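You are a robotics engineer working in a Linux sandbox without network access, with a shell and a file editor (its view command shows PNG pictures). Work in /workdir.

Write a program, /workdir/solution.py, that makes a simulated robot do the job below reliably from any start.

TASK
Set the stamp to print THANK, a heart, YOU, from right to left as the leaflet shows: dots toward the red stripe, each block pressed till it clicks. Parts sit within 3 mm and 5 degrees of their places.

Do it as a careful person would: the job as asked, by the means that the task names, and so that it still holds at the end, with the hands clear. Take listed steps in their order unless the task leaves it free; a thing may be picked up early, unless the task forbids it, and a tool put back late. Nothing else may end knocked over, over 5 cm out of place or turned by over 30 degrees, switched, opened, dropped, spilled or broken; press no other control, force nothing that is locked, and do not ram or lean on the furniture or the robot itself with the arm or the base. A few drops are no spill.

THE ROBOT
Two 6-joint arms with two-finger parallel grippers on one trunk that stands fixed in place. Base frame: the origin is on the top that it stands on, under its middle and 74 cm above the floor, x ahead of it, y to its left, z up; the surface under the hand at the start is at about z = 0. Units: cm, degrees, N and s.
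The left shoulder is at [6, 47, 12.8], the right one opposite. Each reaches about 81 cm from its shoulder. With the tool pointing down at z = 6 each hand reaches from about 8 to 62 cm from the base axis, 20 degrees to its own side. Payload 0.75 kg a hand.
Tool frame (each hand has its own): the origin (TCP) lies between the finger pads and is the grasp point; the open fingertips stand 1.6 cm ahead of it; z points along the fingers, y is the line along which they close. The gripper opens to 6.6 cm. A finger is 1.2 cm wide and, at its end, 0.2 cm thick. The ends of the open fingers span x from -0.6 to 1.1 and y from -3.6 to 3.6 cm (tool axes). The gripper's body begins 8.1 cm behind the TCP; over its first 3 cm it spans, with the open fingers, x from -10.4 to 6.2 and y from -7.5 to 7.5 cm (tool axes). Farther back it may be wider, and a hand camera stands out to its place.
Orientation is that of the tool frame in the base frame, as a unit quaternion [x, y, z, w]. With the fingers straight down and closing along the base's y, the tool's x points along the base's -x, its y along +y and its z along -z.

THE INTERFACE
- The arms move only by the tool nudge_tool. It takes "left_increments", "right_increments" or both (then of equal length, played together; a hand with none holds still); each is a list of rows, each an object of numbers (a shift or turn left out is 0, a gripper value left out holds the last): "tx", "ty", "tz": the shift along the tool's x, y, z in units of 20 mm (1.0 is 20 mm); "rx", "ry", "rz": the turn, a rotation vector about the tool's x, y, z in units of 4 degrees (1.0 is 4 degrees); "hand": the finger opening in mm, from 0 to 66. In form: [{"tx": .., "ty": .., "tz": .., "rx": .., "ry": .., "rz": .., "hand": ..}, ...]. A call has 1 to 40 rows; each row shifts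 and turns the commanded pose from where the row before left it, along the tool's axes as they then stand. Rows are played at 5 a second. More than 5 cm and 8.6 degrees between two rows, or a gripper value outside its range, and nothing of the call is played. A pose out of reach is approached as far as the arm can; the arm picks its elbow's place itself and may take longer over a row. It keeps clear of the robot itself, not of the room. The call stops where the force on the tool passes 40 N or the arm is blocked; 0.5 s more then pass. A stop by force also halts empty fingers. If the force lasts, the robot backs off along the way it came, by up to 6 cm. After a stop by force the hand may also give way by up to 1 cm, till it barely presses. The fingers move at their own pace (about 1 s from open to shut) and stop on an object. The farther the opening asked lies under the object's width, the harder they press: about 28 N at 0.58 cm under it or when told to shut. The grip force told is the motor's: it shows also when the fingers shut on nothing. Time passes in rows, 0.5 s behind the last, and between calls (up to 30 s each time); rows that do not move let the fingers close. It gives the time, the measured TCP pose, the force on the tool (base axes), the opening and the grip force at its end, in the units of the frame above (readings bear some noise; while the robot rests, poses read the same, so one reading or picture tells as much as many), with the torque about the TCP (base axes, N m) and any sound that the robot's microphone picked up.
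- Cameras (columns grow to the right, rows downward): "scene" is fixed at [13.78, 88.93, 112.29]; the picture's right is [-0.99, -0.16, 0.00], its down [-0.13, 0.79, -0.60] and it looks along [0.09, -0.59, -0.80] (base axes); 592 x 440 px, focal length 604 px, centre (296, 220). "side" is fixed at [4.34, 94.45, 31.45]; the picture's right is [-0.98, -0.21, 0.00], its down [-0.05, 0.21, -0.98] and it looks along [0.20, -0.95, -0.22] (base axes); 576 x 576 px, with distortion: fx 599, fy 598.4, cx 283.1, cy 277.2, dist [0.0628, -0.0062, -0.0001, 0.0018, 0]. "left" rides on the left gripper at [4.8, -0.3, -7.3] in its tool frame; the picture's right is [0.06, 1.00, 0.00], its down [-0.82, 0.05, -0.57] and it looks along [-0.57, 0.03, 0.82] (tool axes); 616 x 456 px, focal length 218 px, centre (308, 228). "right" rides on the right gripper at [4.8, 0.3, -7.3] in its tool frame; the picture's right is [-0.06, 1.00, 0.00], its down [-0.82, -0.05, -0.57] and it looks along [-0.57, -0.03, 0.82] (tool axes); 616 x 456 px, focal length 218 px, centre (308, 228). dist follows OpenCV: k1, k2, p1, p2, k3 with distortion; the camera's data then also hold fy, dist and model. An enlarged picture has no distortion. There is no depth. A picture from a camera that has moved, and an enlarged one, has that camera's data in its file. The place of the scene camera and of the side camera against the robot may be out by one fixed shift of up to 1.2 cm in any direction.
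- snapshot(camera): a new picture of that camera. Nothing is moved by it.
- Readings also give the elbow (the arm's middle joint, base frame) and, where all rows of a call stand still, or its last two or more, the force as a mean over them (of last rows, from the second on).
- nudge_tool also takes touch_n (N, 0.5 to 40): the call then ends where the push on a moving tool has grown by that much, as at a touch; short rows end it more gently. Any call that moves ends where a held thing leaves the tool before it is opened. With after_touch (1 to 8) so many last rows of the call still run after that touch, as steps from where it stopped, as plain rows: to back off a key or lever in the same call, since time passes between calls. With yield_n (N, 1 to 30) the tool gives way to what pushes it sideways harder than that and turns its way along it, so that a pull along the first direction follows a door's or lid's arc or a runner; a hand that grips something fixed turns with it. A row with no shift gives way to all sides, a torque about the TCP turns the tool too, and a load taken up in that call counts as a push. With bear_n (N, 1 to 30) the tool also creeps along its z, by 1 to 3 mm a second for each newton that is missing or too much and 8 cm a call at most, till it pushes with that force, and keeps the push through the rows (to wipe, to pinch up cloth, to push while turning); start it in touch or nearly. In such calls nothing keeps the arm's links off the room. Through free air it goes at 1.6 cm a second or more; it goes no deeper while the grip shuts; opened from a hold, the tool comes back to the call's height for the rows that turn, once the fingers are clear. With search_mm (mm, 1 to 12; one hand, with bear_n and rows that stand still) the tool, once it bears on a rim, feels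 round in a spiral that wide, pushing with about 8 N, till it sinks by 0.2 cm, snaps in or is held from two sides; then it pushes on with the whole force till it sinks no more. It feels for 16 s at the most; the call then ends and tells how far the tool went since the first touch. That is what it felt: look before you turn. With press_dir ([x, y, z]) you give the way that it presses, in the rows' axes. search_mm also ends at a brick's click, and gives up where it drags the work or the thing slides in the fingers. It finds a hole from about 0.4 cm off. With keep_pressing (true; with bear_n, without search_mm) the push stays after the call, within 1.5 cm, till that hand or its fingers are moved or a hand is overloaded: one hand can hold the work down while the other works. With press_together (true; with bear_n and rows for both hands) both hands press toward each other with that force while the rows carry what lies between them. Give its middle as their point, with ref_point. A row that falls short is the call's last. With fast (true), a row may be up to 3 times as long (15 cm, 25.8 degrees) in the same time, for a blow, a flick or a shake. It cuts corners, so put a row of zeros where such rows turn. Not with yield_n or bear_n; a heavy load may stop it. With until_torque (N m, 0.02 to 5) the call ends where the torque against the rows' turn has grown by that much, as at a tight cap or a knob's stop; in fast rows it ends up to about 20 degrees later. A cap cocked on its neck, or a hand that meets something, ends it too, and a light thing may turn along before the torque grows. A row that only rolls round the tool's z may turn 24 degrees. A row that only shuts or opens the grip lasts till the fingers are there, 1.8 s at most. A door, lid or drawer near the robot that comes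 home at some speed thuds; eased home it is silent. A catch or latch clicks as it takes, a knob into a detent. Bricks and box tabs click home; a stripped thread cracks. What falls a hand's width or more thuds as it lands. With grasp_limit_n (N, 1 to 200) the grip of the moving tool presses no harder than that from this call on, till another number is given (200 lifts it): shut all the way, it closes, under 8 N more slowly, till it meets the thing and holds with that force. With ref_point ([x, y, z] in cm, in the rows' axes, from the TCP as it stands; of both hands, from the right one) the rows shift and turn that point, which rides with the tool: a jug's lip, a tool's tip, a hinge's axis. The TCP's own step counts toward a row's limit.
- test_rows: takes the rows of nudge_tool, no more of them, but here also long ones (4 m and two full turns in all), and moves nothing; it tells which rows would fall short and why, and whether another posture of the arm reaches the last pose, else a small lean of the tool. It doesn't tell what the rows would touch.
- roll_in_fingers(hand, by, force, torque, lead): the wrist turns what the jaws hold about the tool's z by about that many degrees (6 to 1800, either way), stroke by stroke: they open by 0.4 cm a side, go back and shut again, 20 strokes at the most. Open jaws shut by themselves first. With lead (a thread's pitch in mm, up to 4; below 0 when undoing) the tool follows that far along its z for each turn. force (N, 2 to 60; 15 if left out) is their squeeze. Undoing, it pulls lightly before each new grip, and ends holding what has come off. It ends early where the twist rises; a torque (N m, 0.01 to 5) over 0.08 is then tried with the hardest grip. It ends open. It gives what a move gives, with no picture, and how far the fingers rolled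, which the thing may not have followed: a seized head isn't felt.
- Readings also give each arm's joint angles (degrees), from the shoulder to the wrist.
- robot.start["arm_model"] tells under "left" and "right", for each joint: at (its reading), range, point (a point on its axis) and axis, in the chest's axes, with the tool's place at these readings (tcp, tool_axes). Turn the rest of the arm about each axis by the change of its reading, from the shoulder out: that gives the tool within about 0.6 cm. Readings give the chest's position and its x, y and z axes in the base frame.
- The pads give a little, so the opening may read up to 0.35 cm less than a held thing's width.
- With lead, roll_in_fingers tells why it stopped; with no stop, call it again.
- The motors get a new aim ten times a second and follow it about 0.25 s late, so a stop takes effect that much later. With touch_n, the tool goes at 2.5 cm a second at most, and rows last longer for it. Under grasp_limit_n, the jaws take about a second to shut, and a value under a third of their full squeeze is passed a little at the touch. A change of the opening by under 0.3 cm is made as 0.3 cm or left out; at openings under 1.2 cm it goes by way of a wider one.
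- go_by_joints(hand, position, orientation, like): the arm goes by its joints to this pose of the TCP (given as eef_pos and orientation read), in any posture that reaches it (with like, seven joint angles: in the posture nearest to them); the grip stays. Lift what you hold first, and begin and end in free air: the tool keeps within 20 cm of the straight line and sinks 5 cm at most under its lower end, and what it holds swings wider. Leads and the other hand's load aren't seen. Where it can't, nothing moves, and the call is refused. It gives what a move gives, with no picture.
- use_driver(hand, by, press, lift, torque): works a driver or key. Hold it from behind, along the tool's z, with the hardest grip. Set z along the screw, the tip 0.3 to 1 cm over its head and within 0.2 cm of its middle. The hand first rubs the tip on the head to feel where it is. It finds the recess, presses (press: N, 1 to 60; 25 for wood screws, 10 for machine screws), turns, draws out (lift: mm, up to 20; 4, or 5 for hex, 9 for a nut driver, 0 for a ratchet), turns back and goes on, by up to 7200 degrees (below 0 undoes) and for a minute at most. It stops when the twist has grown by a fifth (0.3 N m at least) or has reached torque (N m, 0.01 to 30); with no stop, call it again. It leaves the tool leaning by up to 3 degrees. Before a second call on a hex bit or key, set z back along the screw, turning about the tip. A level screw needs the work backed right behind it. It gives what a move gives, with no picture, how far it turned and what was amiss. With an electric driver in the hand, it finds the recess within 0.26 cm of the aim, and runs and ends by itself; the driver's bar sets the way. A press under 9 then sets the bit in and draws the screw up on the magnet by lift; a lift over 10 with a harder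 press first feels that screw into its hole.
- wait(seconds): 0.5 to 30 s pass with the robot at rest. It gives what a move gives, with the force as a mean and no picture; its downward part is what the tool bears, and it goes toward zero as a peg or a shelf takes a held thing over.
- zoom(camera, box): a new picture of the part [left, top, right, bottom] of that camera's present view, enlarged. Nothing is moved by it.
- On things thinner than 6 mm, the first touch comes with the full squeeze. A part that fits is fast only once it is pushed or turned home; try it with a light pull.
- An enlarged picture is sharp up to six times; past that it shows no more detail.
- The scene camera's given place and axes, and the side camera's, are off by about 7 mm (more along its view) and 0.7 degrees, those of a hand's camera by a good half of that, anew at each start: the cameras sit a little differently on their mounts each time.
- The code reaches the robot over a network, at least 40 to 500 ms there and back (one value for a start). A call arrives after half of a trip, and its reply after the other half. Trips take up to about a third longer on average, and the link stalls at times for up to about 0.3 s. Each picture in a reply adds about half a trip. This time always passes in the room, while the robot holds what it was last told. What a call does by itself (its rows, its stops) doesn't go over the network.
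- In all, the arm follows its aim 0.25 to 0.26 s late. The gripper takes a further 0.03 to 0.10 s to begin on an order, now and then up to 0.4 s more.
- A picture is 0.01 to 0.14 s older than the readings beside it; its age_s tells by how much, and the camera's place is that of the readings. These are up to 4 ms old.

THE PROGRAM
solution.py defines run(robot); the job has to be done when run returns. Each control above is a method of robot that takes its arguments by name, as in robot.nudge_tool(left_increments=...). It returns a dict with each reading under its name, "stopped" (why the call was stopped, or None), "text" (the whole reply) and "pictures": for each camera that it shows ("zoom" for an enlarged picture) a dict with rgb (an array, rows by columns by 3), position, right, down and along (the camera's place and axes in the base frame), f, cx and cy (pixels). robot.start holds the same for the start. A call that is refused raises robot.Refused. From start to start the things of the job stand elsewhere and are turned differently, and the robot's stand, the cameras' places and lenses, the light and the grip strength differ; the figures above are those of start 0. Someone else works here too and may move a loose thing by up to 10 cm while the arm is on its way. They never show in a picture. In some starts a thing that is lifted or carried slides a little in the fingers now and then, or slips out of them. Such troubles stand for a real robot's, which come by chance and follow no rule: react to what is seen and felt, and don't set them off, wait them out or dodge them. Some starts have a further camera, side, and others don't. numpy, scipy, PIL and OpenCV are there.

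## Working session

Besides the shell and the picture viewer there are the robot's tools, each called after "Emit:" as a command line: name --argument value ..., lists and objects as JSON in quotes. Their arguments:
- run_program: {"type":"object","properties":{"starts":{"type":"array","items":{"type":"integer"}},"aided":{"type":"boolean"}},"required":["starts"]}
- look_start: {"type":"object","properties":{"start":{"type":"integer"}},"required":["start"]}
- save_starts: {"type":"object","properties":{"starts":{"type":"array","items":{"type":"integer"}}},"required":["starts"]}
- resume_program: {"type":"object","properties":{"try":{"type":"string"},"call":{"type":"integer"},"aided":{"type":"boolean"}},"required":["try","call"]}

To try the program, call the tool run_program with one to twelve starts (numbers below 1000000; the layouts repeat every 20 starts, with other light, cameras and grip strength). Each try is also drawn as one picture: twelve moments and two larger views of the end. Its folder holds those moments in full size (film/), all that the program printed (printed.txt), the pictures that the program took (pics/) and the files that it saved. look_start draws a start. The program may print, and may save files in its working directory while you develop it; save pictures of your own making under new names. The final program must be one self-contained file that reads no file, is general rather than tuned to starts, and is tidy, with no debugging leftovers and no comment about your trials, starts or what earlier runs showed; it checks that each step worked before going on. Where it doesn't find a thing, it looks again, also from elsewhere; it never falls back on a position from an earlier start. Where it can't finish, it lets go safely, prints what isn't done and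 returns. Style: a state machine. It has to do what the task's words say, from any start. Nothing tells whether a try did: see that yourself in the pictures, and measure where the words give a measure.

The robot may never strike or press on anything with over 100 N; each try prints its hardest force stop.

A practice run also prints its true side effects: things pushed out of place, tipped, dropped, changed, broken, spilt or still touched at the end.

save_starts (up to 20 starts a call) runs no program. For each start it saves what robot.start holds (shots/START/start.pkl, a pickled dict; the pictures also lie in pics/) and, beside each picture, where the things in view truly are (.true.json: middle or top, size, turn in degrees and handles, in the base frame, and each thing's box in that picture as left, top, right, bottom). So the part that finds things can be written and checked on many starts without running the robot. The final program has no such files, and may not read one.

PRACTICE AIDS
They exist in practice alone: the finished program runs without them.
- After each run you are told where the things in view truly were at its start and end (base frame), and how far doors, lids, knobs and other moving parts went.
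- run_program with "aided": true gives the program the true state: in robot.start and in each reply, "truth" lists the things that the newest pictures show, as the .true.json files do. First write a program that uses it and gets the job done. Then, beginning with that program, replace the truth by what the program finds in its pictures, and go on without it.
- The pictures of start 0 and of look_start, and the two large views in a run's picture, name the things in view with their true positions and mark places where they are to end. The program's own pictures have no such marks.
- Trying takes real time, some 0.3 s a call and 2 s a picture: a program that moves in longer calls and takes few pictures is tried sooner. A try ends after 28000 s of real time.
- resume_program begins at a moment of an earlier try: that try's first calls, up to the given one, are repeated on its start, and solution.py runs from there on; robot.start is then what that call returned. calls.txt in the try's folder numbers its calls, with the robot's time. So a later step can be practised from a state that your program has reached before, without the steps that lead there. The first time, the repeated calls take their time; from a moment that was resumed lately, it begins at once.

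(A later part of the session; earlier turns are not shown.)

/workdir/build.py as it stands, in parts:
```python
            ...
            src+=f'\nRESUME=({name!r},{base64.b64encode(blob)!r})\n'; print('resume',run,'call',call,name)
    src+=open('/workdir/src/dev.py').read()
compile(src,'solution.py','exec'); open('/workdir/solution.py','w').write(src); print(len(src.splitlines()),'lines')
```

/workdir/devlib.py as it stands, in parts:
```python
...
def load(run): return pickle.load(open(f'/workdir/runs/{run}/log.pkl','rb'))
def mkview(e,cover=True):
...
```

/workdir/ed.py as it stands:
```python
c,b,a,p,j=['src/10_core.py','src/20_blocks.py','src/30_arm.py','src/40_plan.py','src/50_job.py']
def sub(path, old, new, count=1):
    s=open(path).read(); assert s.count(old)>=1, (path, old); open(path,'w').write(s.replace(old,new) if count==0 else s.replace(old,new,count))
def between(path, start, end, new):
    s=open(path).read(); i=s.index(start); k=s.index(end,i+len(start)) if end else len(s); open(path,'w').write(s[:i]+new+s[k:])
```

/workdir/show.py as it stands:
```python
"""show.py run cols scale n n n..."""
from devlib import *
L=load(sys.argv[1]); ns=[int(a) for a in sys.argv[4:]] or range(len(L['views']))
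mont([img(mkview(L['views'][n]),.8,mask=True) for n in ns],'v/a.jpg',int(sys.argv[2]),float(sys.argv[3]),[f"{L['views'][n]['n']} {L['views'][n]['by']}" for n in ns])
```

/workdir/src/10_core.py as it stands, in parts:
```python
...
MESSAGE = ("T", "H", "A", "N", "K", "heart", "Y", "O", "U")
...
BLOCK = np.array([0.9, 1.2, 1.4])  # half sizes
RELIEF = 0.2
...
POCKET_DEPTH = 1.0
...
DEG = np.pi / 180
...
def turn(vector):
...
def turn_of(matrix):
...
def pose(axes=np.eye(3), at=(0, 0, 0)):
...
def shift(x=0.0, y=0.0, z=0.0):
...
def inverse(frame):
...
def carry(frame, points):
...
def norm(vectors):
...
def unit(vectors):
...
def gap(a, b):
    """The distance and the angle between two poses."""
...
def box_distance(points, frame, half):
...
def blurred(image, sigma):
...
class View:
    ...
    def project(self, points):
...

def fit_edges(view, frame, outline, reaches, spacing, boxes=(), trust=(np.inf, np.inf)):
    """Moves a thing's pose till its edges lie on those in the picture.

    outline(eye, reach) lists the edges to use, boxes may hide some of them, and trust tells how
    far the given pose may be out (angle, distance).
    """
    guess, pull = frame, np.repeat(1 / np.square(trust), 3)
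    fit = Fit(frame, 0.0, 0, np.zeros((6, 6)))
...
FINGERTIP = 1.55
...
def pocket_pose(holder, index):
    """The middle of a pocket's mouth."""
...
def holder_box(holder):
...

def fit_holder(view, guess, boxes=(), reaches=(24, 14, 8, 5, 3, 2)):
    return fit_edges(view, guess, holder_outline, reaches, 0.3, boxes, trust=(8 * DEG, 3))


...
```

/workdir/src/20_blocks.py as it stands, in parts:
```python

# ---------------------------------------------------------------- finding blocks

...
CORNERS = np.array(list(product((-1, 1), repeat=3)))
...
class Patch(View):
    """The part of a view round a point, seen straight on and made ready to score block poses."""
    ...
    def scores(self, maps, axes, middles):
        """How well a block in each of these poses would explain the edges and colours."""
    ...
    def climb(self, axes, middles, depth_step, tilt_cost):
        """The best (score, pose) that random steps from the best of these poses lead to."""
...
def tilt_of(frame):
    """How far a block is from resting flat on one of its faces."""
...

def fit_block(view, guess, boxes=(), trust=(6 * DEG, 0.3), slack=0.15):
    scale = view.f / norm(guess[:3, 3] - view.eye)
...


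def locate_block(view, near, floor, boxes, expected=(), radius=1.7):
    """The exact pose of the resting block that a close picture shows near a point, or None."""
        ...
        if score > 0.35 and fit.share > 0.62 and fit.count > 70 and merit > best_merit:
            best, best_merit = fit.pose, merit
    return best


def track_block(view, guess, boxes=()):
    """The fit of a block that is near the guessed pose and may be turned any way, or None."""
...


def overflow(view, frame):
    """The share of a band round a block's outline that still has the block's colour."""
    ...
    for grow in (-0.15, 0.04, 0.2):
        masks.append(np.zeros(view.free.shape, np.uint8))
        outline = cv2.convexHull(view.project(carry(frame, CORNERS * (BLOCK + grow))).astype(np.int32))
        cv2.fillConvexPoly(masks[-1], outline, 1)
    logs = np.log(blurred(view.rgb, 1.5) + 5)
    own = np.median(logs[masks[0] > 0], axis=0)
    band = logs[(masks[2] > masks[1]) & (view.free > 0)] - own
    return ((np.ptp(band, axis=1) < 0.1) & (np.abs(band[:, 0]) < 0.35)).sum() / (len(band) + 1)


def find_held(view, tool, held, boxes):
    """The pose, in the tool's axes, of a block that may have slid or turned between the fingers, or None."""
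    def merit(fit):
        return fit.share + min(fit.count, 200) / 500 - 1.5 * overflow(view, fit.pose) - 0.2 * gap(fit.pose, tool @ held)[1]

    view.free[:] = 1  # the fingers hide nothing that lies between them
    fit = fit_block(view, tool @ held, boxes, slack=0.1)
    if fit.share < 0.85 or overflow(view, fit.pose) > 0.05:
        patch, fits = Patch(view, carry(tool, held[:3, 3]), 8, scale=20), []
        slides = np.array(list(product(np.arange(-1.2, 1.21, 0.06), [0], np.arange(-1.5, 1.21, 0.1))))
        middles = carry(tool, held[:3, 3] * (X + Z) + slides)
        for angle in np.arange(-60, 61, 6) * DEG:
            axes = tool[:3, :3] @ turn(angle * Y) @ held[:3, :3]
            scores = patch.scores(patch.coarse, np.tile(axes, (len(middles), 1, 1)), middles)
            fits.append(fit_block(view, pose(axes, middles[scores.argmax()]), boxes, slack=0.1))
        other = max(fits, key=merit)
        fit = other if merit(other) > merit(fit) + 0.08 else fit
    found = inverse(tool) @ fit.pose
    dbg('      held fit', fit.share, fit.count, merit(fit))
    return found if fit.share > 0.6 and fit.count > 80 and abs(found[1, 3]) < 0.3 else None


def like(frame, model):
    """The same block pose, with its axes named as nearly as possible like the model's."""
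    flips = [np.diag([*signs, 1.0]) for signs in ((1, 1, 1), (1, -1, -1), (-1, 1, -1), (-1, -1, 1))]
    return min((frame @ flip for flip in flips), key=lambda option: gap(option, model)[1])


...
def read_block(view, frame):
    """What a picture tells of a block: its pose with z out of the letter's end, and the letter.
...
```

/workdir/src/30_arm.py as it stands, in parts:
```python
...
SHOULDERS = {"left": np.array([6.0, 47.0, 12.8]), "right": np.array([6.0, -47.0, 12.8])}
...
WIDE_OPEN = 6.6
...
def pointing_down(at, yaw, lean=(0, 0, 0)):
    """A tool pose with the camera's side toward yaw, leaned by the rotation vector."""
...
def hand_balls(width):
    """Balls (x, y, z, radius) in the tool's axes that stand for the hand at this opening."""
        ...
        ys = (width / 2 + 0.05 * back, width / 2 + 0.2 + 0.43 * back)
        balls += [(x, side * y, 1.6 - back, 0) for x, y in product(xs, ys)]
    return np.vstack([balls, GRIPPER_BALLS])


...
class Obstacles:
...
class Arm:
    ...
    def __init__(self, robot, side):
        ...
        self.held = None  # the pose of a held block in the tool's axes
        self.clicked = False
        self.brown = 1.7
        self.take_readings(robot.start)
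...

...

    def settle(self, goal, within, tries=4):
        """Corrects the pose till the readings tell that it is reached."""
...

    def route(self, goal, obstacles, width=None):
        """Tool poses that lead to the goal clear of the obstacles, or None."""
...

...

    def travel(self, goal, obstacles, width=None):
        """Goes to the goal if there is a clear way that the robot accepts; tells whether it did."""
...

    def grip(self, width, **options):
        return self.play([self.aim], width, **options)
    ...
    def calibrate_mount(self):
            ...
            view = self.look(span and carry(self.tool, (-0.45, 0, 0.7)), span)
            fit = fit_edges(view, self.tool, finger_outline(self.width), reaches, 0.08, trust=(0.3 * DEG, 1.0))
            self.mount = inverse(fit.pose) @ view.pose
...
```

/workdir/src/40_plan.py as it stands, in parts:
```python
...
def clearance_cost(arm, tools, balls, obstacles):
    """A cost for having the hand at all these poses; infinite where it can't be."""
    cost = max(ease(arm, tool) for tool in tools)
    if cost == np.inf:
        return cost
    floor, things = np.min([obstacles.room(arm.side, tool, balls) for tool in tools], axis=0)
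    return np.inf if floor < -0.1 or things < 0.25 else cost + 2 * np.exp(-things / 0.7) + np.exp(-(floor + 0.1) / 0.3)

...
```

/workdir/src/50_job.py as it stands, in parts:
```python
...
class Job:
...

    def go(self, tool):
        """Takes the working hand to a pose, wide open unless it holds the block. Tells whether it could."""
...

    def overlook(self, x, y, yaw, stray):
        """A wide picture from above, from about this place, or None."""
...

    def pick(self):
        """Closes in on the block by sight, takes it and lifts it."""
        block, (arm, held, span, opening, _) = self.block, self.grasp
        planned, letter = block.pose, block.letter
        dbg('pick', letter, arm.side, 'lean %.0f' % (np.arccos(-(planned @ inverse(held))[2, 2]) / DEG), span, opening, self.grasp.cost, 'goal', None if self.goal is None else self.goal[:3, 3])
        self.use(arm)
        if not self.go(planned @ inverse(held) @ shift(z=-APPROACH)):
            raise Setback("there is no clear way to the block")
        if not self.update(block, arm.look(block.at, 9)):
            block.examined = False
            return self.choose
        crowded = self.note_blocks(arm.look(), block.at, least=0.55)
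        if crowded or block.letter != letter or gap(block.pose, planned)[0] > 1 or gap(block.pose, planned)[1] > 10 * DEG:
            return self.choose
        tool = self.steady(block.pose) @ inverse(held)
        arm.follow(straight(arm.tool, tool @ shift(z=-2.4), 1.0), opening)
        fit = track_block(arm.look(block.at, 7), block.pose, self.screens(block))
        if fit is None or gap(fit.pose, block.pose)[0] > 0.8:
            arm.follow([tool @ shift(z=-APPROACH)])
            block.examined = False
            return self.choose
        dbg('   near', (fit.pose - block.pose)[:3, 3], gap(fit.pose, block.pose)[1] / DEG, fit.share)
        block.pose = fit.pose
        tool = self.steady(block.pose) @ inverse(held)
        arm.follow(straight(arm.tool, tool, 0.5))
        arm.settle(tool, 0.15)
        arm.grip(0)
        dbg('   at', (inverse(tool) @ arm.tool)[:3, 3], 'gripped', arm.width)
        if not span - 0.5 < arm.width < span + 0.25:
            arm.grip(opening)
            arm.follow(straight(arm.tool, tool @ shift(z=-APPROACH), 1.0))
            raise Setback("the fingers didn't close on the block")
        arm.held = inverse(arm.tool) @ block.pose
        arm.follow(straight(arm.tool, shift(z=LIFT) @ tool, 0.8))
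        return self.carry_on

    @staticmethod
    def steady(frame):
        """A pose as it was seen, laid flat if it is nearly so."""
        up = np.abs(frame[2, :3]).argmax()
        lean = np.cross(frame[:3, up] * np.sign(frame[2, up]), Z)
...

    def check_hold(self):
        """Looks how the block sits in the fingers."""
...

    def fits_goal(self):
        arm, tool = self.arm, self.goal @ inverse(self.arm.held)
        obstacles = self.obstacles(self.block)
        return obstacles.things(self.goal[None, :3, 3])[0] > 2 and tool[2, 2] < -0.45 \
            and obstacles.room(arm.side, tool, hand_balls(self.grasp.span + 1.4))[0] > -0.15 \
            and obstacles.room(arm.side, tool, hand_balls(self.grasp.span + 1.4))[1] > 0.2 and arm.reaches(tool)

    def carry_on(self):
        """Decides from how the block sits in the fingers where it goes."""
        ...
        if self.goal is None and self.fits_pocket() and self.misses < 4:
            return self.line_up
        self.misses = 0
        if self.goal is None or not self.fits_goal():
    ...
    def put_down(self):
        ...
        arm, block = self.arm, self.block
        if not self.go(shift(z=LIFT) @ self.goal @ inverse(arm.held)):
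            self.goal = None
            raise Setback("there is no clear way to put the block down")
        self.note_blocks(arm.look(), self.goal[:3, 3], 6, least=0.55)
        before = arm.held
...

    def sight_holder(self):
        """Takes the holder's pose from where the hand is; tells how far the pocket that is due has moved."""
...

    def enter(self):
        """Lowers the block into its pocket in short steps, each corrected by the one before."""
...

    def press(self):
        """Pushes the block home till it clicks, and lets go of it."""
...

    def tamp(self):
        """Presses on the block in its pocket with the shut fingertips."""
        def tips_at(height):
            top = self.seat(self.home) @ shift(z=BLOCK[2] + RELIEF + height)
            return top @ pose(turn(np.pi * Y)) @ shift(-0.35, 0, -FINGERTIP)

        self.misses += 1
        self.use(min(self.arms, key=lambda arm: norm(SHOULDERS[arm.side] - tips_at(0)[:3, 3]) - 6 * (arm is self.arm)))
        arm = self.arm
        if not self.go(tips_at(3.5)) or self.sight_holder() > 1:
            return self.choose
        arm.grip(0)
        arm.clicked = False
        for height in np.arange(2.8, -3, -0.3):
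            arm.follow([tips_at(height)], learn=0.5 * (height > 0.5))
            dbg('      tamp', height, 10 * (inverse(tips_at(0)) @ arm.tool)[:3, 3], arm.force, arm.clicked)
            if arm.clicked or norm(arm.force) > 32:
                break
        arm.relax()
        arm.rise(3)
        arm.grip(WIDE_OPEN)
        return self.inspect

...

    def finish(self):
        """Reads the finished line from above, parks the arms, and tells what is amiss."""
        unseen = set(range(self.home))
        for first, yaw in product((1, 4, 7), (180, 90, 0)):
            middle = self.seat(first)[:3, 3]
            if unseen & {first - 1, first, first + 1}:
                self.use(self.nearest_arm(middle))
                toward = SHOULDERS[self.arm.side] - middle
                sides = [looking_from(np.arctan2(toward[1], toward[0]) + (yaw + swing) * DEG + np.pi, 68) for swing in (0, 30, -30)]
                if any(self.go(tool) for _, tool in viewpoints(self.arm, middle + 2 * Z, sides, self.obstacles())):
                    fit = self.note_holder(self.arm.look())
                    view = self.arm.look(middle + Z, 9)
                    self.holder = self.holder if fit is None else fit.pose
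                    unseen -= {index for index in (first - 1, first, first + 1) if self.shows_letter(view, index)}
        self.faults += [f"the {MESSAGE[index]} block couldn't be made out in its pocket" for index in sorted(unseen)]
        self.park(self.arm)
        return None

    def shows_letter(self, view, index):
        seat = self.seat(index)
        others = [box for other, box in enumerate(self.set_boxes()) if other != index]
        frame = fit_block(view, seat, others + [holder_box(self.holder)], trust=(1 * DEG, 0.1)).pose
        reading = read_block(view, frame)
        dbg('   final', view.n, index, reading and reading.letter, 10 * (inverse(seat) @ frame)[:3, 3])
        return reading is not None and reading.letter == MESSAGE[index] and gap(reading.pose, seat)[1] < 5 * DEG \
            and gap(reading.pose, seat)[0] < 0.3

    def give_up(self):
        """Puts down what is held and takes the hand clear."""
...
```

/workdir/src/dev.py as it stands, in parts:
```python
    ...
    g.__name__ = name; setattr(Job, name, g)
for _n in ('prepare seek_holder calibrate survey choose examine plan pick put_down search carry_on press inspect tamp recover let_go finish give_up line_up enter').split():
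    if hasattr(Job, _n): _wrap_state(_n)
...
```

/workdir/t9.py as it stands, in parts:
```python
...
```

View /workdir/v/a.jpg

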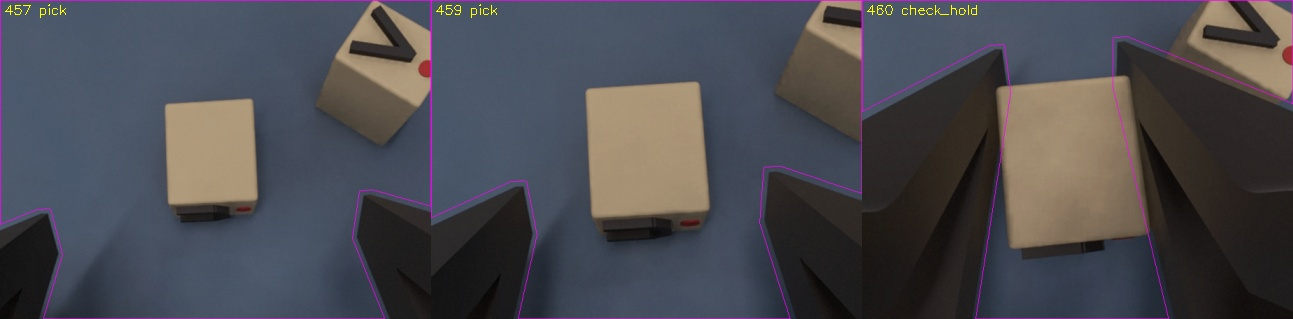

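```bash
cd /workdir && cat >> devlib.py <<'E'
def thaw(L,k):
    """the job as it was at state k"""
    s=pickle.loads(L['states'][k][2]); job=Job.__new__(Job); job.__dict__.update(s['d']); job.arms=[]; job.blocks=[]
    for d in s['arms']: a=Arm.__new__(Arm); a.__dict__.update(d); job.arms.append(a)
    for d in s['blocks']: b=Block(None); b.__dict__.update(d); job.blocks.append(b)
    job.arm=None if s['arm'] is None else job.arms[s['arm']]; job.block=None if s['block'] is None else job.blocks[s['block']]
    job.grasp=s['grasp'] and Grasp(job.arms[s['grasp'][0]],*s['grasp'][1:])
    return job
E
python3 - <<'E'
from devlib import *
L=load('011_start3'); job=thaw(L,367); arm=job.grasp.arm
for b in job.blocks: print(b.letter,b.at,b.pose[:3,2])
for i in (1529,1531,1534,1535):
    arm.take_readings(L['calls'][i][2]); T=arm.tool; B=hand_balls(arm.width); P=carry(T,B[:,:3])
    print(i+1,T[:3,3],T[:3,2],'floor',(job.obstacles().floor(P)-B[:,3]).min())
    for b in job.blocks:
        d=box_distance(P,*block_box(b.pose))-B[:,3]
        if d.min()<2: print('   ',b.letter,d.min().round(2),B[d.argmin()])
    d=Obstacles([holder_box(job.holder)]+job.set_boxes(),job.board).things(P)-B[:,3]; print('    fixed',d.min().round(2),B[d.argmin()],P[d.argmin()])
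E
ls runs/011_start3/film | head -20; ls runs/011_start3/pics | wc -l
```

```text
U [ 17.05 -20.3    1.76] [-0.59  0.81 -0.01]
V [ 14.75 -24.6    2.38] [0.01 0.   1.  ]
L [14.68 20.53  2.34] [0.   0.02 1.  ]
E [22.22 20.46  2.16] [-0.    0.02  1.  ]
1530 [ 15.61 -17.97   4.29] [ 0.39 -0.57 -0.72] floor 1.8778403470348701
    U 0.95 [-0.6   2.19  1.6   0.  ]
    fixed 0.48 [-2.5  -4.89 -4.2   0.  ] [ 16.85 -11.28   5.52]
1532 [ 16.19 -18.56   3.2 ] [ 0.39 -0.56 -0.73] floor 0.7895447486816792
    U 0.64 [0.9  2.16 1.6  0.  ]
    fixed -0.14 [-2.5  -4.85 -4.2   0.  ] [ 17.38 -11.89   4.46]
1535 [ 16.55 -19.23   2.81] [ 0.38 -0.57 -0.72] floor 0.36752082262778896
    U 0.74 [0.9  2.12 1.6  0.  ]
    V 1.69 [0.9  2.33 1.6  0.  ]
    fixed -0.25 [-2.58 -5.33 -5.4   0.  ] [ 17.72 -11.55   4.78]
1536 [ 16.74 -19.9    2.  ] [ 0.37 -0.6  -0.71] floor -0.3088510393260818
    U 0.87 [ 0.15 -2.17  1.6   0.  ]
    V 0.98 [0.9  2.38 1.6  0.  ]
    fixed -0.45 [-1.2 -6.  -7.5  1.5] [ 18.31 -11.27   6.08]
00_0s.png
01_45s.png
02_99s.png
03_232s.png
04_366s.png
05_559s.png
06_766s.png
07_951s.png
08_1175s.png
09_1608s.png
10_1980s.png
11_2387s.png
1088
```

```bash
cd /workdir && python3 - <<'E'
from devlib import *
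for run in ('011_start0','011_start1','011_start3','011_start9'):
    L=load(run); st=np.array([s[0] for s in L['states']]); by={}
    for i,(n,k,r) in enumerate(L['calls']):
        if n!='nudge_tool': continue
        side=[s for s in SHOULDERS if s+'_increments' in k][0]; name=L['states'][np.searchsorted(st,i,'right')-1][1]
        by.setdefault(name,[]).append(r[side+'_contact_force'])
    print(run,*[f"{n} |F| {np.percentile(norm(np.array(by[n])),(50,90,99,100)).round(0)}" for n in ('survey','pick','put_down','press') if n in by],sep=' ; ')
E
grep -h -E 'seated|final' runs/011_start[013]/dev.txt | sed -E 's/ +/ /g; s/array//g; s/np.float64//' | cut -c1-90; grep -h -B1 -E 'press .* True' runs/011_start[013]/dev.txt | grep True |  sed -E 's/ +/ /g' | cut -d' ' -f4- | tr '\n' ';'
```

```text
011_start0 ; survey |F| [ 9. 13. 16. 17.] ; pick |F| [ 5.  9. 12. 15.] ; put_down |F| [ 5. 12. 17. 17.] ; press |F| [12. 18. 20. 20.]
011_start1 ; survey |F| [ 9. 12. 12. 12.] ; pick |F| [ 4.  7. 14. 14.] ; put_down |F| [ 5.  8. 11. 11.] ; press |F| [ 8. 19. 22. 23.]
011_start3 ; survey |F| [ 9. 12. 13. 13.] ; pick |F| [ 5. 11. 27. 39.] ; put_down |F| [ 5.  9. 11. 13.] ; press |F| [ 9. 19. 21. 22.]
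011_start9 ; survey |F| [ 9. 13. 15. 15.] ; pick |F| [ 5. 10. 12. 12.] ; put_down |F| [ 5. 11. 11. 11.]
[431 794s] seated True (([ 0.61, -0.15, 0.18]), ([-1.19, -2.31, -1.29]), (0.875))
[266 423s] seated True (([0.39, 0.01, 0.33]), ([-0.19, -2.21, -0.03]), (0.8579545454545454
[326 508s] seated True (([-0.14, -0.03, 0.72]), ([0.02, 2.24, 0.22]), (0.9741379310344828)
[398 600s] seated True (([0.31, 0.06, 0.82]), ([ 0.09, -1.72, 0.02]), (0.7954545454545454)
[488 726s] seated True (([0.17, 0.02, 0.83]), ([ 0.13, -1.88, 0.01]), (0.8409090909090909)
[304 459s] seated True (([-0.09, -0. , 0.71]), ([-0.02, 2.35, -0.12]), (0.8693181818181818
[466 628s] seated True (([-5.61, 1.44, -1.56]), ([ 7.87, 18.32, -1.41]), (0.84))
[552 731s] seated True (([-0.27, 0.03, 0.63]), ([-0.19, 2.32, -0.18]), (1.0))
[666 885s] seated True (([ 1.24, -0.29, 0.08]), ([-1.45, -5.24, -0.43]), (0.8125))
[779 1036s] seated True (([-0.02, -0.08, 0.13]), ([-0.19, -0.75, -0.13]), (0.7613636363636
[1065 1409s] seated True (([ 0.46, -0.04, 0.6 ]), ([ 0.27, -2.06, -0.07]), (0.795454545454
[1345 1762s] seated True (([ 0.41, -0.06, 0.57]), ([-0.22, -2.73, -0.16]), (0.806818181818
[1523 2021s] seated True (([0.24, 0.02, 0.77]), ([ 0.04, -1.98, 0. ]), (0.8238636363636364
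[1768 2367s] seated True (([-0.11, -0.04, 0.29]), ([-0.51, -3.27, -0.15]), (0.880681818181
[1774 2377s] final 534 0 T [ 0.64 0.1 -0.22]
[1774 2377s] final 534 1 H [ 0.56 0.09 -0.13]
[1774 2377s] final 534 2 A [ 0.45 0.09 -0.14]
[1778 2380s] final 536 3 N [0.21 0.05 0.05]
[1778 2380s] final 536 4 K [ 0.04 0.06 -0.07]
[1778 2380s] final 536 5 heart [0.02 0.09 0.12]
2.34 [-2.55 0.78 -7.97] [-0.4 -1.4 19.8] True;2.12 [-0.32 0.9 -9.33] [-0.6 -7. 21.6] True;1.9 [ -0.43 0.43 -10.91] [-0.5 -2. 13.9] True;2.78 [ 1.77 -0.17 -10.12] [-1.2 1.5 21.1] True;2.56 [ 1.38 -0.26 -12.18] [-2.3 4.8 19.1] True;1.9 [-0.6 -0.19 -9.92] [-3.5 -6.7 18.7] True;1.9 [ -0.53 -0.37 -10.51] [-0.4 -0.4 18.3] True;2.34 [ -2.98 0.07 -11.65] [-1.7 -4.7 20.8] True;3.0 [ 2.98 0.06 -12.46] [-1.9 4.4 19.7] True;2.78 [ 2.43 0.32 -12.77] [-0.8 3.6 18. ] True;2.56 [ 2.3 -0.26 -11.25] [-2.1 4.2 18. ] True;2.12 [ 0.81 0.22 -9.78] [-0.9 2.3 18.8] True;2.34 [ 1.08 0.08 -11.06] [-1.3 4.1 20.8] True;2.12 [ 0.63 -0.2 -11. ] [-1.5 2.8 18.6] True;
```

```bash
cd /workdir && python3 show.py 011_start3 4 0.6 528 529 530 531 532 533 534 536
```

```text
(no output)
```

View /workdir/v/a.jpg

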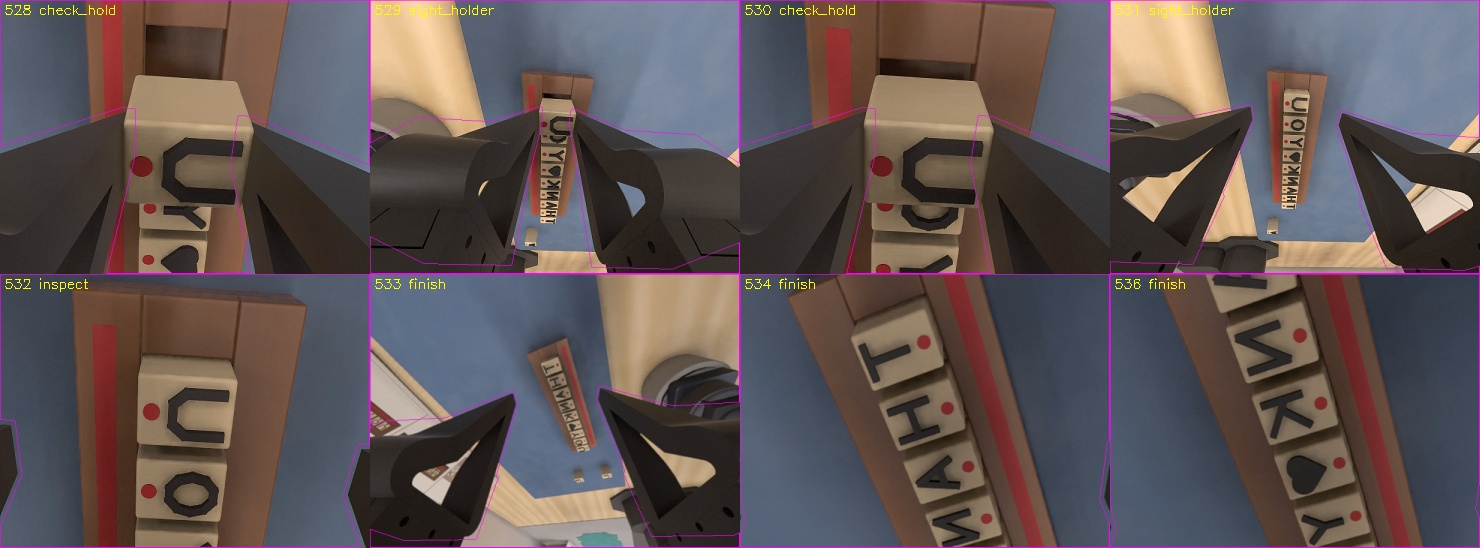

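```bash
cd /workdir && python3 - <<'E'
from ed import *
sub(c,'''far the given pose may be out (angle, distance).
    """
    guess, pull = frame, np.repeat(1 / np.square(trust), 3)''','''far the given pose may be out (tilt, turn about the upright, distance).
    """
    guess, pull = frame, np.repeat(1 / np.square(trust), (2, 1, 3))''')
sub(c,'trust=(np.inf, np.inf)):','trust=(np.inf,) * 3):')
sub(c,'''def fit_holder(view, guess, boxes=(), reaches=(24, 14, 8, 5, 3, 2)):
    return fit_edges(view, guess, holder_outline, reaches, 0.3, boxes, trust=(8 * DEG, 3))''','''def fit_holder(view, guess, boxes=(), reaches=(24, 14, 8, 5, 3, 2), trust=(8 * DEG, 8 * DEG, 3)):
    return fit_edges(view, guess, holder_outline, reaches, 0.3, boxes, trust)''')
sub(b,'trust=(6 * DEG, 0.3), slack','trust=(6 * DEG, 6 * DEG, 0.3), slack')
sub(a,'trust=(0.3 * DEG, 1.0)','trust=(0.3 * DEG, 0.3 * DEG, 1.0)')
sub(b,'''def locate_block(''','''def squared(frame, axis):
    """The pose turned so that the nearest of its axes lies along this one."""
    nearest = frame[:3, np.abs(axis @ frame[:3, :3]).argmax()]
    lean = np.cross(nearest * np.sign(nearest @ axis), axis)
    return pose(turn(unit(lean) * np.arcsin(norm(lean))) @ frame[:3, :3], frame[:3, 3])


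def rested(view, fit, boxes):
    """A fitted pose laid flat, if it is nearly so and the picture agrees."""
    if tilt_of(fit.pose) > 11 * DEG:
        return fit.pose
    flat = fit_block(view, squared(fit.pose, Z), boxes, trust=(0.3 * DEG, 6 * DEG, 0.3))
    return squared(flat.pose, Z) if flat.share > fit.share - 0.2 or tilt_of(fit.pose) < 5 * DEG else fit.pose


def locate_block(''')
sub(b,'''            best, best_merit = fit.pose, merit
    return best
''','''            best, best_merit = fit, merit
    return None if best is None else rested(view, best, boxes)
''')
between(b,'def track_block','def overflow','''def track_block(view, guess, boxes):
    """The exact pose of a resting block that is near the guessed one, or None."""
    rng = np.random.default_rng(0)
    axes = Rotation.from_rotvec(rng.normal(size=(3000, 3)) * 7 * DEG).as_matrix() @ guess[:3, :3]
    score, frame = Patch(view, guess[:3, 3], 9).climb(axes, guess[:3, 3] + rng.normal(size=(3000, 3)) * 0.3, 0.12, 0.0)
    fits = [fit_block(view, start, boxes, slack=0.12) for start in (guess, frame, pose(guess[:3, :3], frame[:3, 3]))]
    fit = max(fits, key=lambda fit: fit.share + fit.count / 500 - gap(fit.pose, guess)[1])
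    return rested(view, fit, boxes) if score > 0.35 and fit.share > 0.62 and fit.count > 60 else None


''')
between(b,'def find_held','def like(','''def find_held(view, tool, held, boxes):
    """The pose, in the tool's axes, of a block that may have slid or turned between the fingers, or None."""
    def best(starts):
        fits = (fit_block(view, start, boxes, slack=0.1) for start in starts)
        return max(((fit.share + min(fit.count, 200) / 500 - 1.5 * overflow(view, fit.pose)
                     - 0.3 * gap(fit.pose, tool @ held)[1], fit) for fit in fits), key=lambda pair: pair[0])

    def far_starts():
        patch = Patch(view, carry(tool, held[:3, 3]), 8, scale=20)
        middles = carry(tool, held[:3, 3] + list(product(np.arange(-1.2, 1.21, 0.06), [0], np.arange(-1.5, 1.21, 0.1))))
        for angle in np.arange(-60, 61, 6) * DEG:
            axes = tool[:3, :3] @ turn(angle * Y) @ held[:3, :3]
            middle = middles[patch.scores(patch.fine, np.tile(axes, (len(middles), 1, 1)), middles).argmax()]
            yield from (pose(axes, middle + nearer * unit(view.eye - middle)) for nearer in (0, 0.15, 0.3))

    view.free[:] = 1  # the fingers hide nothing that lies between them
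    held = shift(y=-held[1, 3]) @ squared(held, Y)
    merit, fit = best(tool @ shift(x, 0, z) @ held for x, z in product((0, -0.08, 0.08), (0, -0.13, 0.13, 0.26, 0.4, 0.55)))
    if merit < 1.05:
        far_merit, far_fit = best(far_starts())
        fit = far_fit if far_merit > merit + 0.05 else fit
    found = inverse(tool) @ fit.pose
    dbg('      held fit', fit.share, fit.count, merit)
    return found if fit.share > 0.62 and fit.count > 80 and abs(found[1, 3]) < 0.3 else None


''')
# overflow on a smaller picture part
sub(b,'''    logs = np.log(blurred(view.rgb, 1.5) + 5)
    own = np.median(logs[masks[0] > 0], axis=0)
    band = logs[(masks[2] > masks[1]) & (view.free > 0)] - own
''','''    own = np.median(view.rgb[masks[0] > 0][::20], axis=0)
    band = np.log((view.rgb[masks[2] > masks[1]] + 5) / (own + 5))
''')
sub(b,'''        masks.append(np.zeros(view.free.shape, np.uint8))
        outline = cv2.convexHull(view.project(carry(frame, CORNERS * (BLOCK + grow))).astype(np.int32))
        cv2.fillConvexPoly(masks[-1], outline, 1)
''','''        outline = cv2.convexHull(view.project(carry(frame, CORNERS * (BLOCK + grow))).astype(np.int32))
        masks.append(cv2.fillConvexPoly(np.zeros(view.free.shape, np.uint8), outline, 1))
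    if not masks[0].any():
        return 1.0
''')
sub(a,'balls += [(x, side * y, 1.6 - back, 0) for','balls += [(x, side * y, 1.6 - back, 0.06 * back) for')
sub(a,'''        self.clicked = False
''','''        self.barred = []  # tool poses that the arm found no way to
        self.clicked = False
''')
between(a,'    def settle(','    def route(','''    def settle(self, goal, within, tries=3):
        """Corrects the pose till the readings tell that it is reached; doesn't force its way."""
        for _ in range(tries):
            distance, angle = gap(self.tool, goal)
            if norm(self.force) > 20 or distance > 0.9:
                raise Setback(f"the {self.side} hand met something")
            if distance + 2 * angle < within:
                break
            self.follow([goal], learn=0.7)

''')
between(a,'    def travel(','    def grip(','''    def allows(self, tools):
        """Whether the robot finds these tool poses within reach and clear of itself."""
        aims = self.aims_for(tools)[0]
        rows = self.rows_to(aims[:-1:1 + len(aims) // 22] + aims[-1:])[0]
        if len(rows) > 40:
            rows = self.rows_to(aims[:-1:4] + aims[-1:])[0][:40]
        return "fall short" not in self.robot.test_rows(**{self.side + "_increments": rows})["text"]

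    def travel(self, goal, obstacles, width=None, onward=()):
        """Goes to the goal if there is a clear way to it and on through the onward poses; tells whether it did."""
        tools = self.route(goal, obstacles, width)
        if tools is not None:
            tools[-1:] = straight(([self.tool] + tools)[-2], goal, 1.0, 3 * DEG)
        if tools is None or not self.allows(tools + list(onward)):
            self.barred += list(onward)
            return False
        self.follow(tools, width)
        return True

''')
sub(p,'''    cost = max(ease(arm, tool) for tool in tools)
    if cost == np.inf:
        return cost
''','''    cost = max(ease(arm, tool) for tool in tools)
    if cost == np.inf or any(distance < 2 and angle < 10 * DEG for distance, angle in (gap(tools[0], bar) for bar in arm.barred)):
        return np.inf
''')
sub(p,'things < 0.25 else','things < 0.3 else')
between(j,'    def go(self','    def overlook','''    def go(self, tool, *onward):
        """Takes the working hand to a pose, wide open unless it holds the block. Tells whether it could."""
        if self.arm.held is None:
            return self.arm.travel(tool, self.obstacles(), WIDE_OPEN, onward)
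        return self.arm.travel(tool, self.obstacles(self.block), None, onward)

''')
between(j,'    def pick(','    def check_hold','''    def pick(self):
        """Closes in on the block by sight, takes it and lifts it."""
        def clear():
            floor, things = self.obstacles(block).room(arm.side, block.pose @ inverse(held), hand_balls(opening))
            return floor > -0.45 and things > 0.1

        block, (arm, held, span, opening, _) = self.block, self.grasp
        planned, letter = block.pose, block.letter
        dbg('pick', letter, arm.side, 'lean %.0f' % (np.arccos(-(planned @ inverse(held))[2, 2]) / DEG), span, opening, self.grasp.cost, 'goal', None if self.goal is None else self.goal[:3, 3])
        self.use(arm)
        if not self.go(planned @ inverse(held) @ shift(z=-APPROACH), planned @ inverse(held)):
            dbg('   no way')
            return self.plan
        if not self.update(block, arm.look(block.at, 9)):
            block.examined = False
            return self.choose
        crowded = self.note_blocks(arm.look(), block.at, least=0.55)
        moved, turned = gap(block.pose, planned)
        if crowded or block.letter != letter or moved > 1 or turned > 10 * DEG or not clear():
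            dbg('   replan', crowded, moved, turned / DEG, clear())
            return self.choose
        tool = block.pose @ inverse(held)
        arm.follow(straight(arm.tool, tool @ shift(z=-2.4), 1.0), opening)
        frame = track_block(arm.look(block.at, 7), block.pose, self.screens(block))
        block.examined = frame is not None and gap(frame, block.pose)[0] < 0.8
        dbg('   near', None if frame is None else ((frame - block.pose)[:3, 3], round(gap(frame, block.pose)[1] / DEG)))
        block.pose = frame if block.examined else block.pose
        if not block.examined or not clear():
            arm.follow([tool @ shift(z=-APPROACH)])
            return self.choose
        tool = block.pose @ inverse(held)
        arm.follow(straight(arm.tool, tool, 0.5))
        arm.settle(tool, 0.15)
        arm.grip(0)
        dbg('   at', (inverse(tool) @ arm.tool)[:3, 3], 'gripped', arm.width)
        if not span - 0.5 < arm.width < span + 0.25:
            arm.grip(opening)
            arm.follow(straight(arm.tool, tool @ shift(z=-APPROACH), 1.0))
            raise Setback("the fingers didn't close on the block")
        arm.held = inverse(arm.tool) @ block.pose
        arm.follow(straight(arm.tool, shift(z=LIFT) @ tool, 0.8))
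        return self.carry_on

''')
between(j,'    def fits_goal','    def carry_on','''    def fits_goal(self):
        arm, tool, obstacles = self.arm, self.goal @ inverse(self.arm.held), self.obstacles(self.block)
        floor, things = obstacles.room(arm.side, tool, hand_balls(self.grasp.span + 1.4))
        return floor > -0.15 and things > 0.2 and obstacles.things(self.goal[None, :3, 3])[0] > 2 and arm.reaches(tool)

''')
sub(j,'''        if not self.go(shift(z=LIFT) @ self.goal @ inverse(arm.held)):
            self.goal = None
            raise Setback("there is no clear way to put the block down")
''','''        if not self.go(shift(z=LIFT) @ self.goal @ inverse(arm.held), self.goal @ inverse(arm.held)):
            self.goal = None
            return self.carry_on
''')
between(j,'    def sight_holder','    def enter(','''    def sight_holder(self, close=True):
        """Takes the holder's pose from where the hand is; tells how far the pocket that is due has moved."""
        view = self.arm.look()
        if close:
            fit = fit_holder(view, self.holder, self.set_boxes(), (12, 8, 5, 3, 2), trust=(0.4 * DEG, 1.5 * DEG, 0.5))
            fit = fit if fit.share > 0.7 and fit.count > 60 else None
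        else:
            fit = self.note_holder(view)
        if fit is None:
            raise Setback("the holder isn't where it was")
        moved = gap(pocket_pose(fit.pose, self.home), pocket_pose(self.holder, self.home))[0]
        dbg('   holder', view.n, fit.pose[:3, 3], turn_of(fit.pose) / DEG, fit.share, fit.count)
        self.holder = fit.pose
        return moved

    def check_holder(self):
        """Looks at the whole holder, ends and all, so that no pocket is taken for its neighbour."""
        arm, pocket = self.arm, self.seat(self.home)
        toward = unit(self.holder[:3, 3] - pocket[:3, 3]) * min(gap(self.holder, pocket)[0], 4)
        tools = [shift(*toward) @ self.over_pocket(6.5) @ pose(turn(yaw * DEG * Z)) for yaw in (75, -75)]
        if not any(self.go(tool) for tool in sorted(tools, key=lambda tool: ease(arm, tool))):
            self.misses += 2
            raise Setback("there is no clear way to the pocket")
        self.sight_holder(close=False)
        return self.line_up if self.fits_pocket() else self.carry_on

    def line_up(self):
        """Brings the block over its pocket, clear of its neighbour's top."""
        if not self.go(self.over_pocket(3.6), self.over_pocket(-POCKET_DEPTH)):
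            self.misses += 2
            raise Setback("there is no clear way to the pocket")
        moved, before = self.sight_holder(), self.arm.held
        self.check_hold()
        if not self.fits_pocket():
            return self.carry_on
        return self.line_up if moved + gap(self.arm.held, before)[0] > 1 else self.enter

''')
sub(j,'''            return self.line_up
        self.misses = 0''','''            return self.line_up if self.misses == 1 else self.check_holder
        self.misses = 0''')
between(j,'    def press(','    def tamp(','''    def push(self, touching, depths, hardest):
        """Pushes straight down from this tool pose, step by step, till a click or too much force."""
        arm, aside = self.arm, np.zeros(3)
        arm.clicked = False
        for depth in depths:
            arm.follow([shift(*aside - depth * Z) @ touching], learn=0)
            aside -= 0.5 * (arm.tool - touching)[:3, 3] * (X + Y)
            dbg('      press', depth, 10 * (arm.tool - touching)[:3, 3], arm.force, arm.clicked)
            if arm.clicked or norm(arm.force) > hardest or carry(inverse(self.holder) @ arm.tool, FINGERTIP * Z)[2] < 0.2:
                break
        arm.relax()

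    def press(self):
        """Pushes the block home till it clicks, and lets go of it."""
        arm = self.arm
        self.push(self.over_pocket(0), np.arange(0.85, 4, 0.25), 29)
        self.block.pose, arm.held = self.seat(self.home), None
        arm.grip(self.grasp.span + 1.4)
        arm.rise(APPROACH + 0.5)
        arm.grip(WIDE_OPEN)
        self.misses = 0
        return self.inspect

    def inspect(self):
        """Looks whether the block is home; one that stands in its pocket but hasn't clicked is pressed again."""
        arm, block = self.arm, self.block
        if not arm.clicked:
            self.sight_holder()
            if not self.shows_letter(arm.look(block.at + Z, 7), self.home):
                raise Setback("the block isn't in its pocket")
            if self.misses < 3:
                return self.tamp
            self.faults.append(f"no click was heard from the {block.letter} block")
        dbg('SET', block.letter)
        self.blocks.remove(block)
        self.home += 1
        self.block = self.last_seen = None
        self.steps = self.setbacks = self.searches = self.misses = 0
        for arm in self.arms:
            arm.barred = []
        return self.choose

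''')
between(j,'    def tamp(','    # -------','''    def tamp(self):
        """Presses on the block in its pocket with the shut fingertips."""
        def tips_at(height):
            return self.seat(self.home) @ shift(z=BLOCK[2] + RELIEF + height) @ hand

        self.misses += 1
        hands = [pose(turn(np.pi * axis)) @ shift(-0.35, 0, -FINGERTIP) for axis in (X, Y)]
        arm, hand = min(product(self.arms, hands), key=lambda way: ease(way[0], self.seat(self.home) @ shift(z=3) @ way[1]))
        self.use(arm)
        if not self.go(tips_at(4)):
            raise Setback("there is no clear way to the pocket")
        if self.sight_holder() > 1:
            return self.tamp
        arm.grip(0)
        for height in np.arange(3.4, 0.5, -0.4):
            arm.follow([tips_at(height)], learn=0.5)
        self.push(tips_at(0), np.arange(-0.2, 3.5, 0.25), 33)
        arm.rise(3)
        arm.grip(WIDE_OPEN)
        return self.inspect

''')
between(j,'    def finish(','    def give_up','''    def finish(self):
        """Reads the finished line from above, parks the arms, and tells what is amiss."""
        unseen = set(range(self.home))
        for yaw, middle in product((0, 180, 90, -90), (7, 4, 1)):
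            group, seat = unseen & {middle - 1, middle, middle + 1}, self.seat(middle)
            tool = seat @ pointing_down(8 * Z, yaw * DEG) @ shift(x=-2.5)
            arm = min(self.arms, key=lambda arm: ease(arm, tool) - 0.5 * (arm is self.arm))
            if group and arm.reaches(tool):
                self.use(arm)
                fit = self.note_holder(arm.look()) if self.go(tool) else None
                if fit is not None:
                    self.holder, view = fit.pose, arm.look(seat[:3, 3] + Z, 9)
                    unseen -= {index for index in group if self.shows_letter(view, index)}
        self.faults += [f"the {MESSAGE[index]} block couldn't be made out in its pocket" for index in sorted(unseen)]
        self.park(self.arm)
        return None

    def shows_letter(self, view, index):
        """Whether the right letter stands in this pocket, the right way round."""
        seat = self.seat(index)
        others = [box for other, box in enumerate(self.set_boxes()) if other != index]
        frame = fit_block(view, seat, others + [holder_box(self.holder)], trust=(1 * DEG, 1 * DEG, 0.15)).pose
        reading = read_block(view, frame)
        dbg('   final', view.n, index, reading and reading.letter, 10 * (inverse(seat) @ frame)[:3, 3])
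        distance, angle = gap(frame if reading is None else reading.pose, seat)
        return reading is not None and reading.letter == MESSAGE[index] and distance < 0.3 and angle < 5 * DEG

''')
sub('src/dev.py','search carry_on','search check_holder carry_on')
E
python3 t10.py 011_start1 011_start9 | cut -c1-200;  python3 t10.py 011_start3 | sed -n '7p;13p;21p;26p;30p;42p' | cut -c1-200; python3 t9.py 009_start3:5:5 >/dev/null 2>&1; python3 - <<'E'
from devlib import *
import time
L=load('009_start3'); H0=L['views'][5]['held']
for n in (5,7,9,13,15,23,29,31):
    e=L['views'][n]; v=mkview(e); v.brown=1.45; t=time.time(); h=find_held(v,e['tool'],H0,())
    print(n,None if h is None else (h[:3,3],turn_of(h@inverse(H0))/DEG),round(time.time()-t,2))
E
```

```text
start1 v52 (0.20,1.31): [0.27 1.23 0.2° 0.9] [0.27 1.21 1.1° 0.8]
start1 v59 (0.15,1.96): [0.22 1.89 0.6° 0.9] [0.22 1.89 0.7° 0.9] [0.22 1.89 0.7° 0.9] [0.23 1.88 0.6° 0.9] [0.22 1.88 0.7° 0.9] [0.22 1.89 0.8° 0.9] [0.22 1.89 0.8° 0.9] [0.22 1.89 0.7° 0.9] [0.22 1.
start1 v79 (0.35,1.39): [0.39 1.35 0.2° 0.8] [0.38 1.33 1.0° 0.8]
start1 v86 (0.27,1.82): [0.34 1.82 -1.0° 0.8] [0.33 2.06 -0.8° 0.8] [0.33 2.05 -1.1° 0.8]
start1 v96 (0.23,1.92): [0.23 2.28 0.4° 0.9] [0.22 2.42 0.6° 0.8] [0.22 2.43 0.6° 0.8] [0.23 2.35 1.4° 0.9]
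start1 v106 (0.33,1.83): [0.29 1.85 0.0° 0.9] [0.29 2.10 -0.7° 0.9] [0.29 2.10 -0.7° 0.8]
start1 v116 (0.16,1.26): [0.18 1.14 1.3° 0.9] [0.18 1.35 1.8° 0.8] [0.17 1.35 2.3° 0.9] [0.18 1.33 2.3° 0.9]
start1 v126 (0.19,1.50): [0.18 1.53 0.6° 0.9] [0.19 1.51 0.8° 0.8]
start1 v133 (0.08,1.82): [0.07 1.83 -0.1° 0.9] [0.07 1.88 -0.7° 0.8] [0.07 1.84 0.3° 0.8]
start9 v72 (0.28,1.34): [0.27 1.34 -2.2° 0.8] [0.27 1.36 1.1° 0.8]
start9 v81 (0.24,1.29): [0.31 1.27 -0.6° 0.9] [0.41 1.55 -0.5° 0.8]
start9 v88 (0.19,1.89): [0.17 1.87 -0.2° 0.9] [0.16 1.85 0.6° 0.9]
start9 v114 (0.08,1.78): [0.04 1.95 1.3° 0.8] [0.11 1.82 -0.0° 0.9]

start3 v121 (0.06,1.82): [0.04 1.82 0.7° 0.8] [0.02 1.84 1.1° 0.9] [0.03 1.83 1.1° 0.8] [0.03 1.84 1.2° 0.9] [0.03 1.83 1.0° 0.9] [0.03 1.82 0.9° 0.8]
start3 v181 (0.22,1.35): [0.25 1.32 1.1° 0.8] [0.26 1.30 1.9° 0.9]
start3 v248 (0.18,1.40): [0.22 1.40 1.3° 0.8] [0.21 1.40 2.0° 0.8]
start3 v291 (0.26,1.80): [0.32 1.81 0.7° 0.8] [0.33 1.84 0.0° 0.9] [0.33 1.84 0.0° 0.8] [0.33 1.84 -0.0° 0.9] [0.33 1.84 -0.0° 0.9]
start3 v331 (0.09,1.58): [0.14 1.60 1.0° 0.9] [0.15 1.60 1.0° 0.9] [0.15 1.60 1.0° 0.9] [0.15 1.60 1.0° 0.8] [0.15 1.60 1.1° 0.9] [0.15 1.60 1.1° 0.9] [0.14 1.60 1.0° 0.9] [0.15 1.60 0.8° 0.8]
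start3 v450 (0.30,1.80): [0.38 1.87 0.2° 0.8] [0.39 1.91 -0.6° 0.8] [0.38 1.86 0.3° 0.9]
5 (array([ 0.24, -0.01,  1.8 ]), array([-0.1 ,  1.03,  0.03])) 0.2
7 (array([ 0.59, -0.  ,  1.4 ]), array([-0.44, 29.04,  0.54])) 0.91
9 (array([0.61, 0.  , 1.39]), array([-0.5 , 25.94,  0.26])) 0.95
13 (array([0.62, 0.  , 1.39]), array([-0.38, 25.71,  0.38])) 0.96
15 (array([0.63, 0.  , 1.2 ]), array([-0.19, 38.32,  0.24])) 0.93
23 (array([0.69, 0.01, 0.94]), array([-1.57, 53.8 ,  0.46])) 0.89
29 (array([0.68, 0.  , 0.95]), array([-1.54, 53.78,  0.53])) 0.92
31 None 0.87
```

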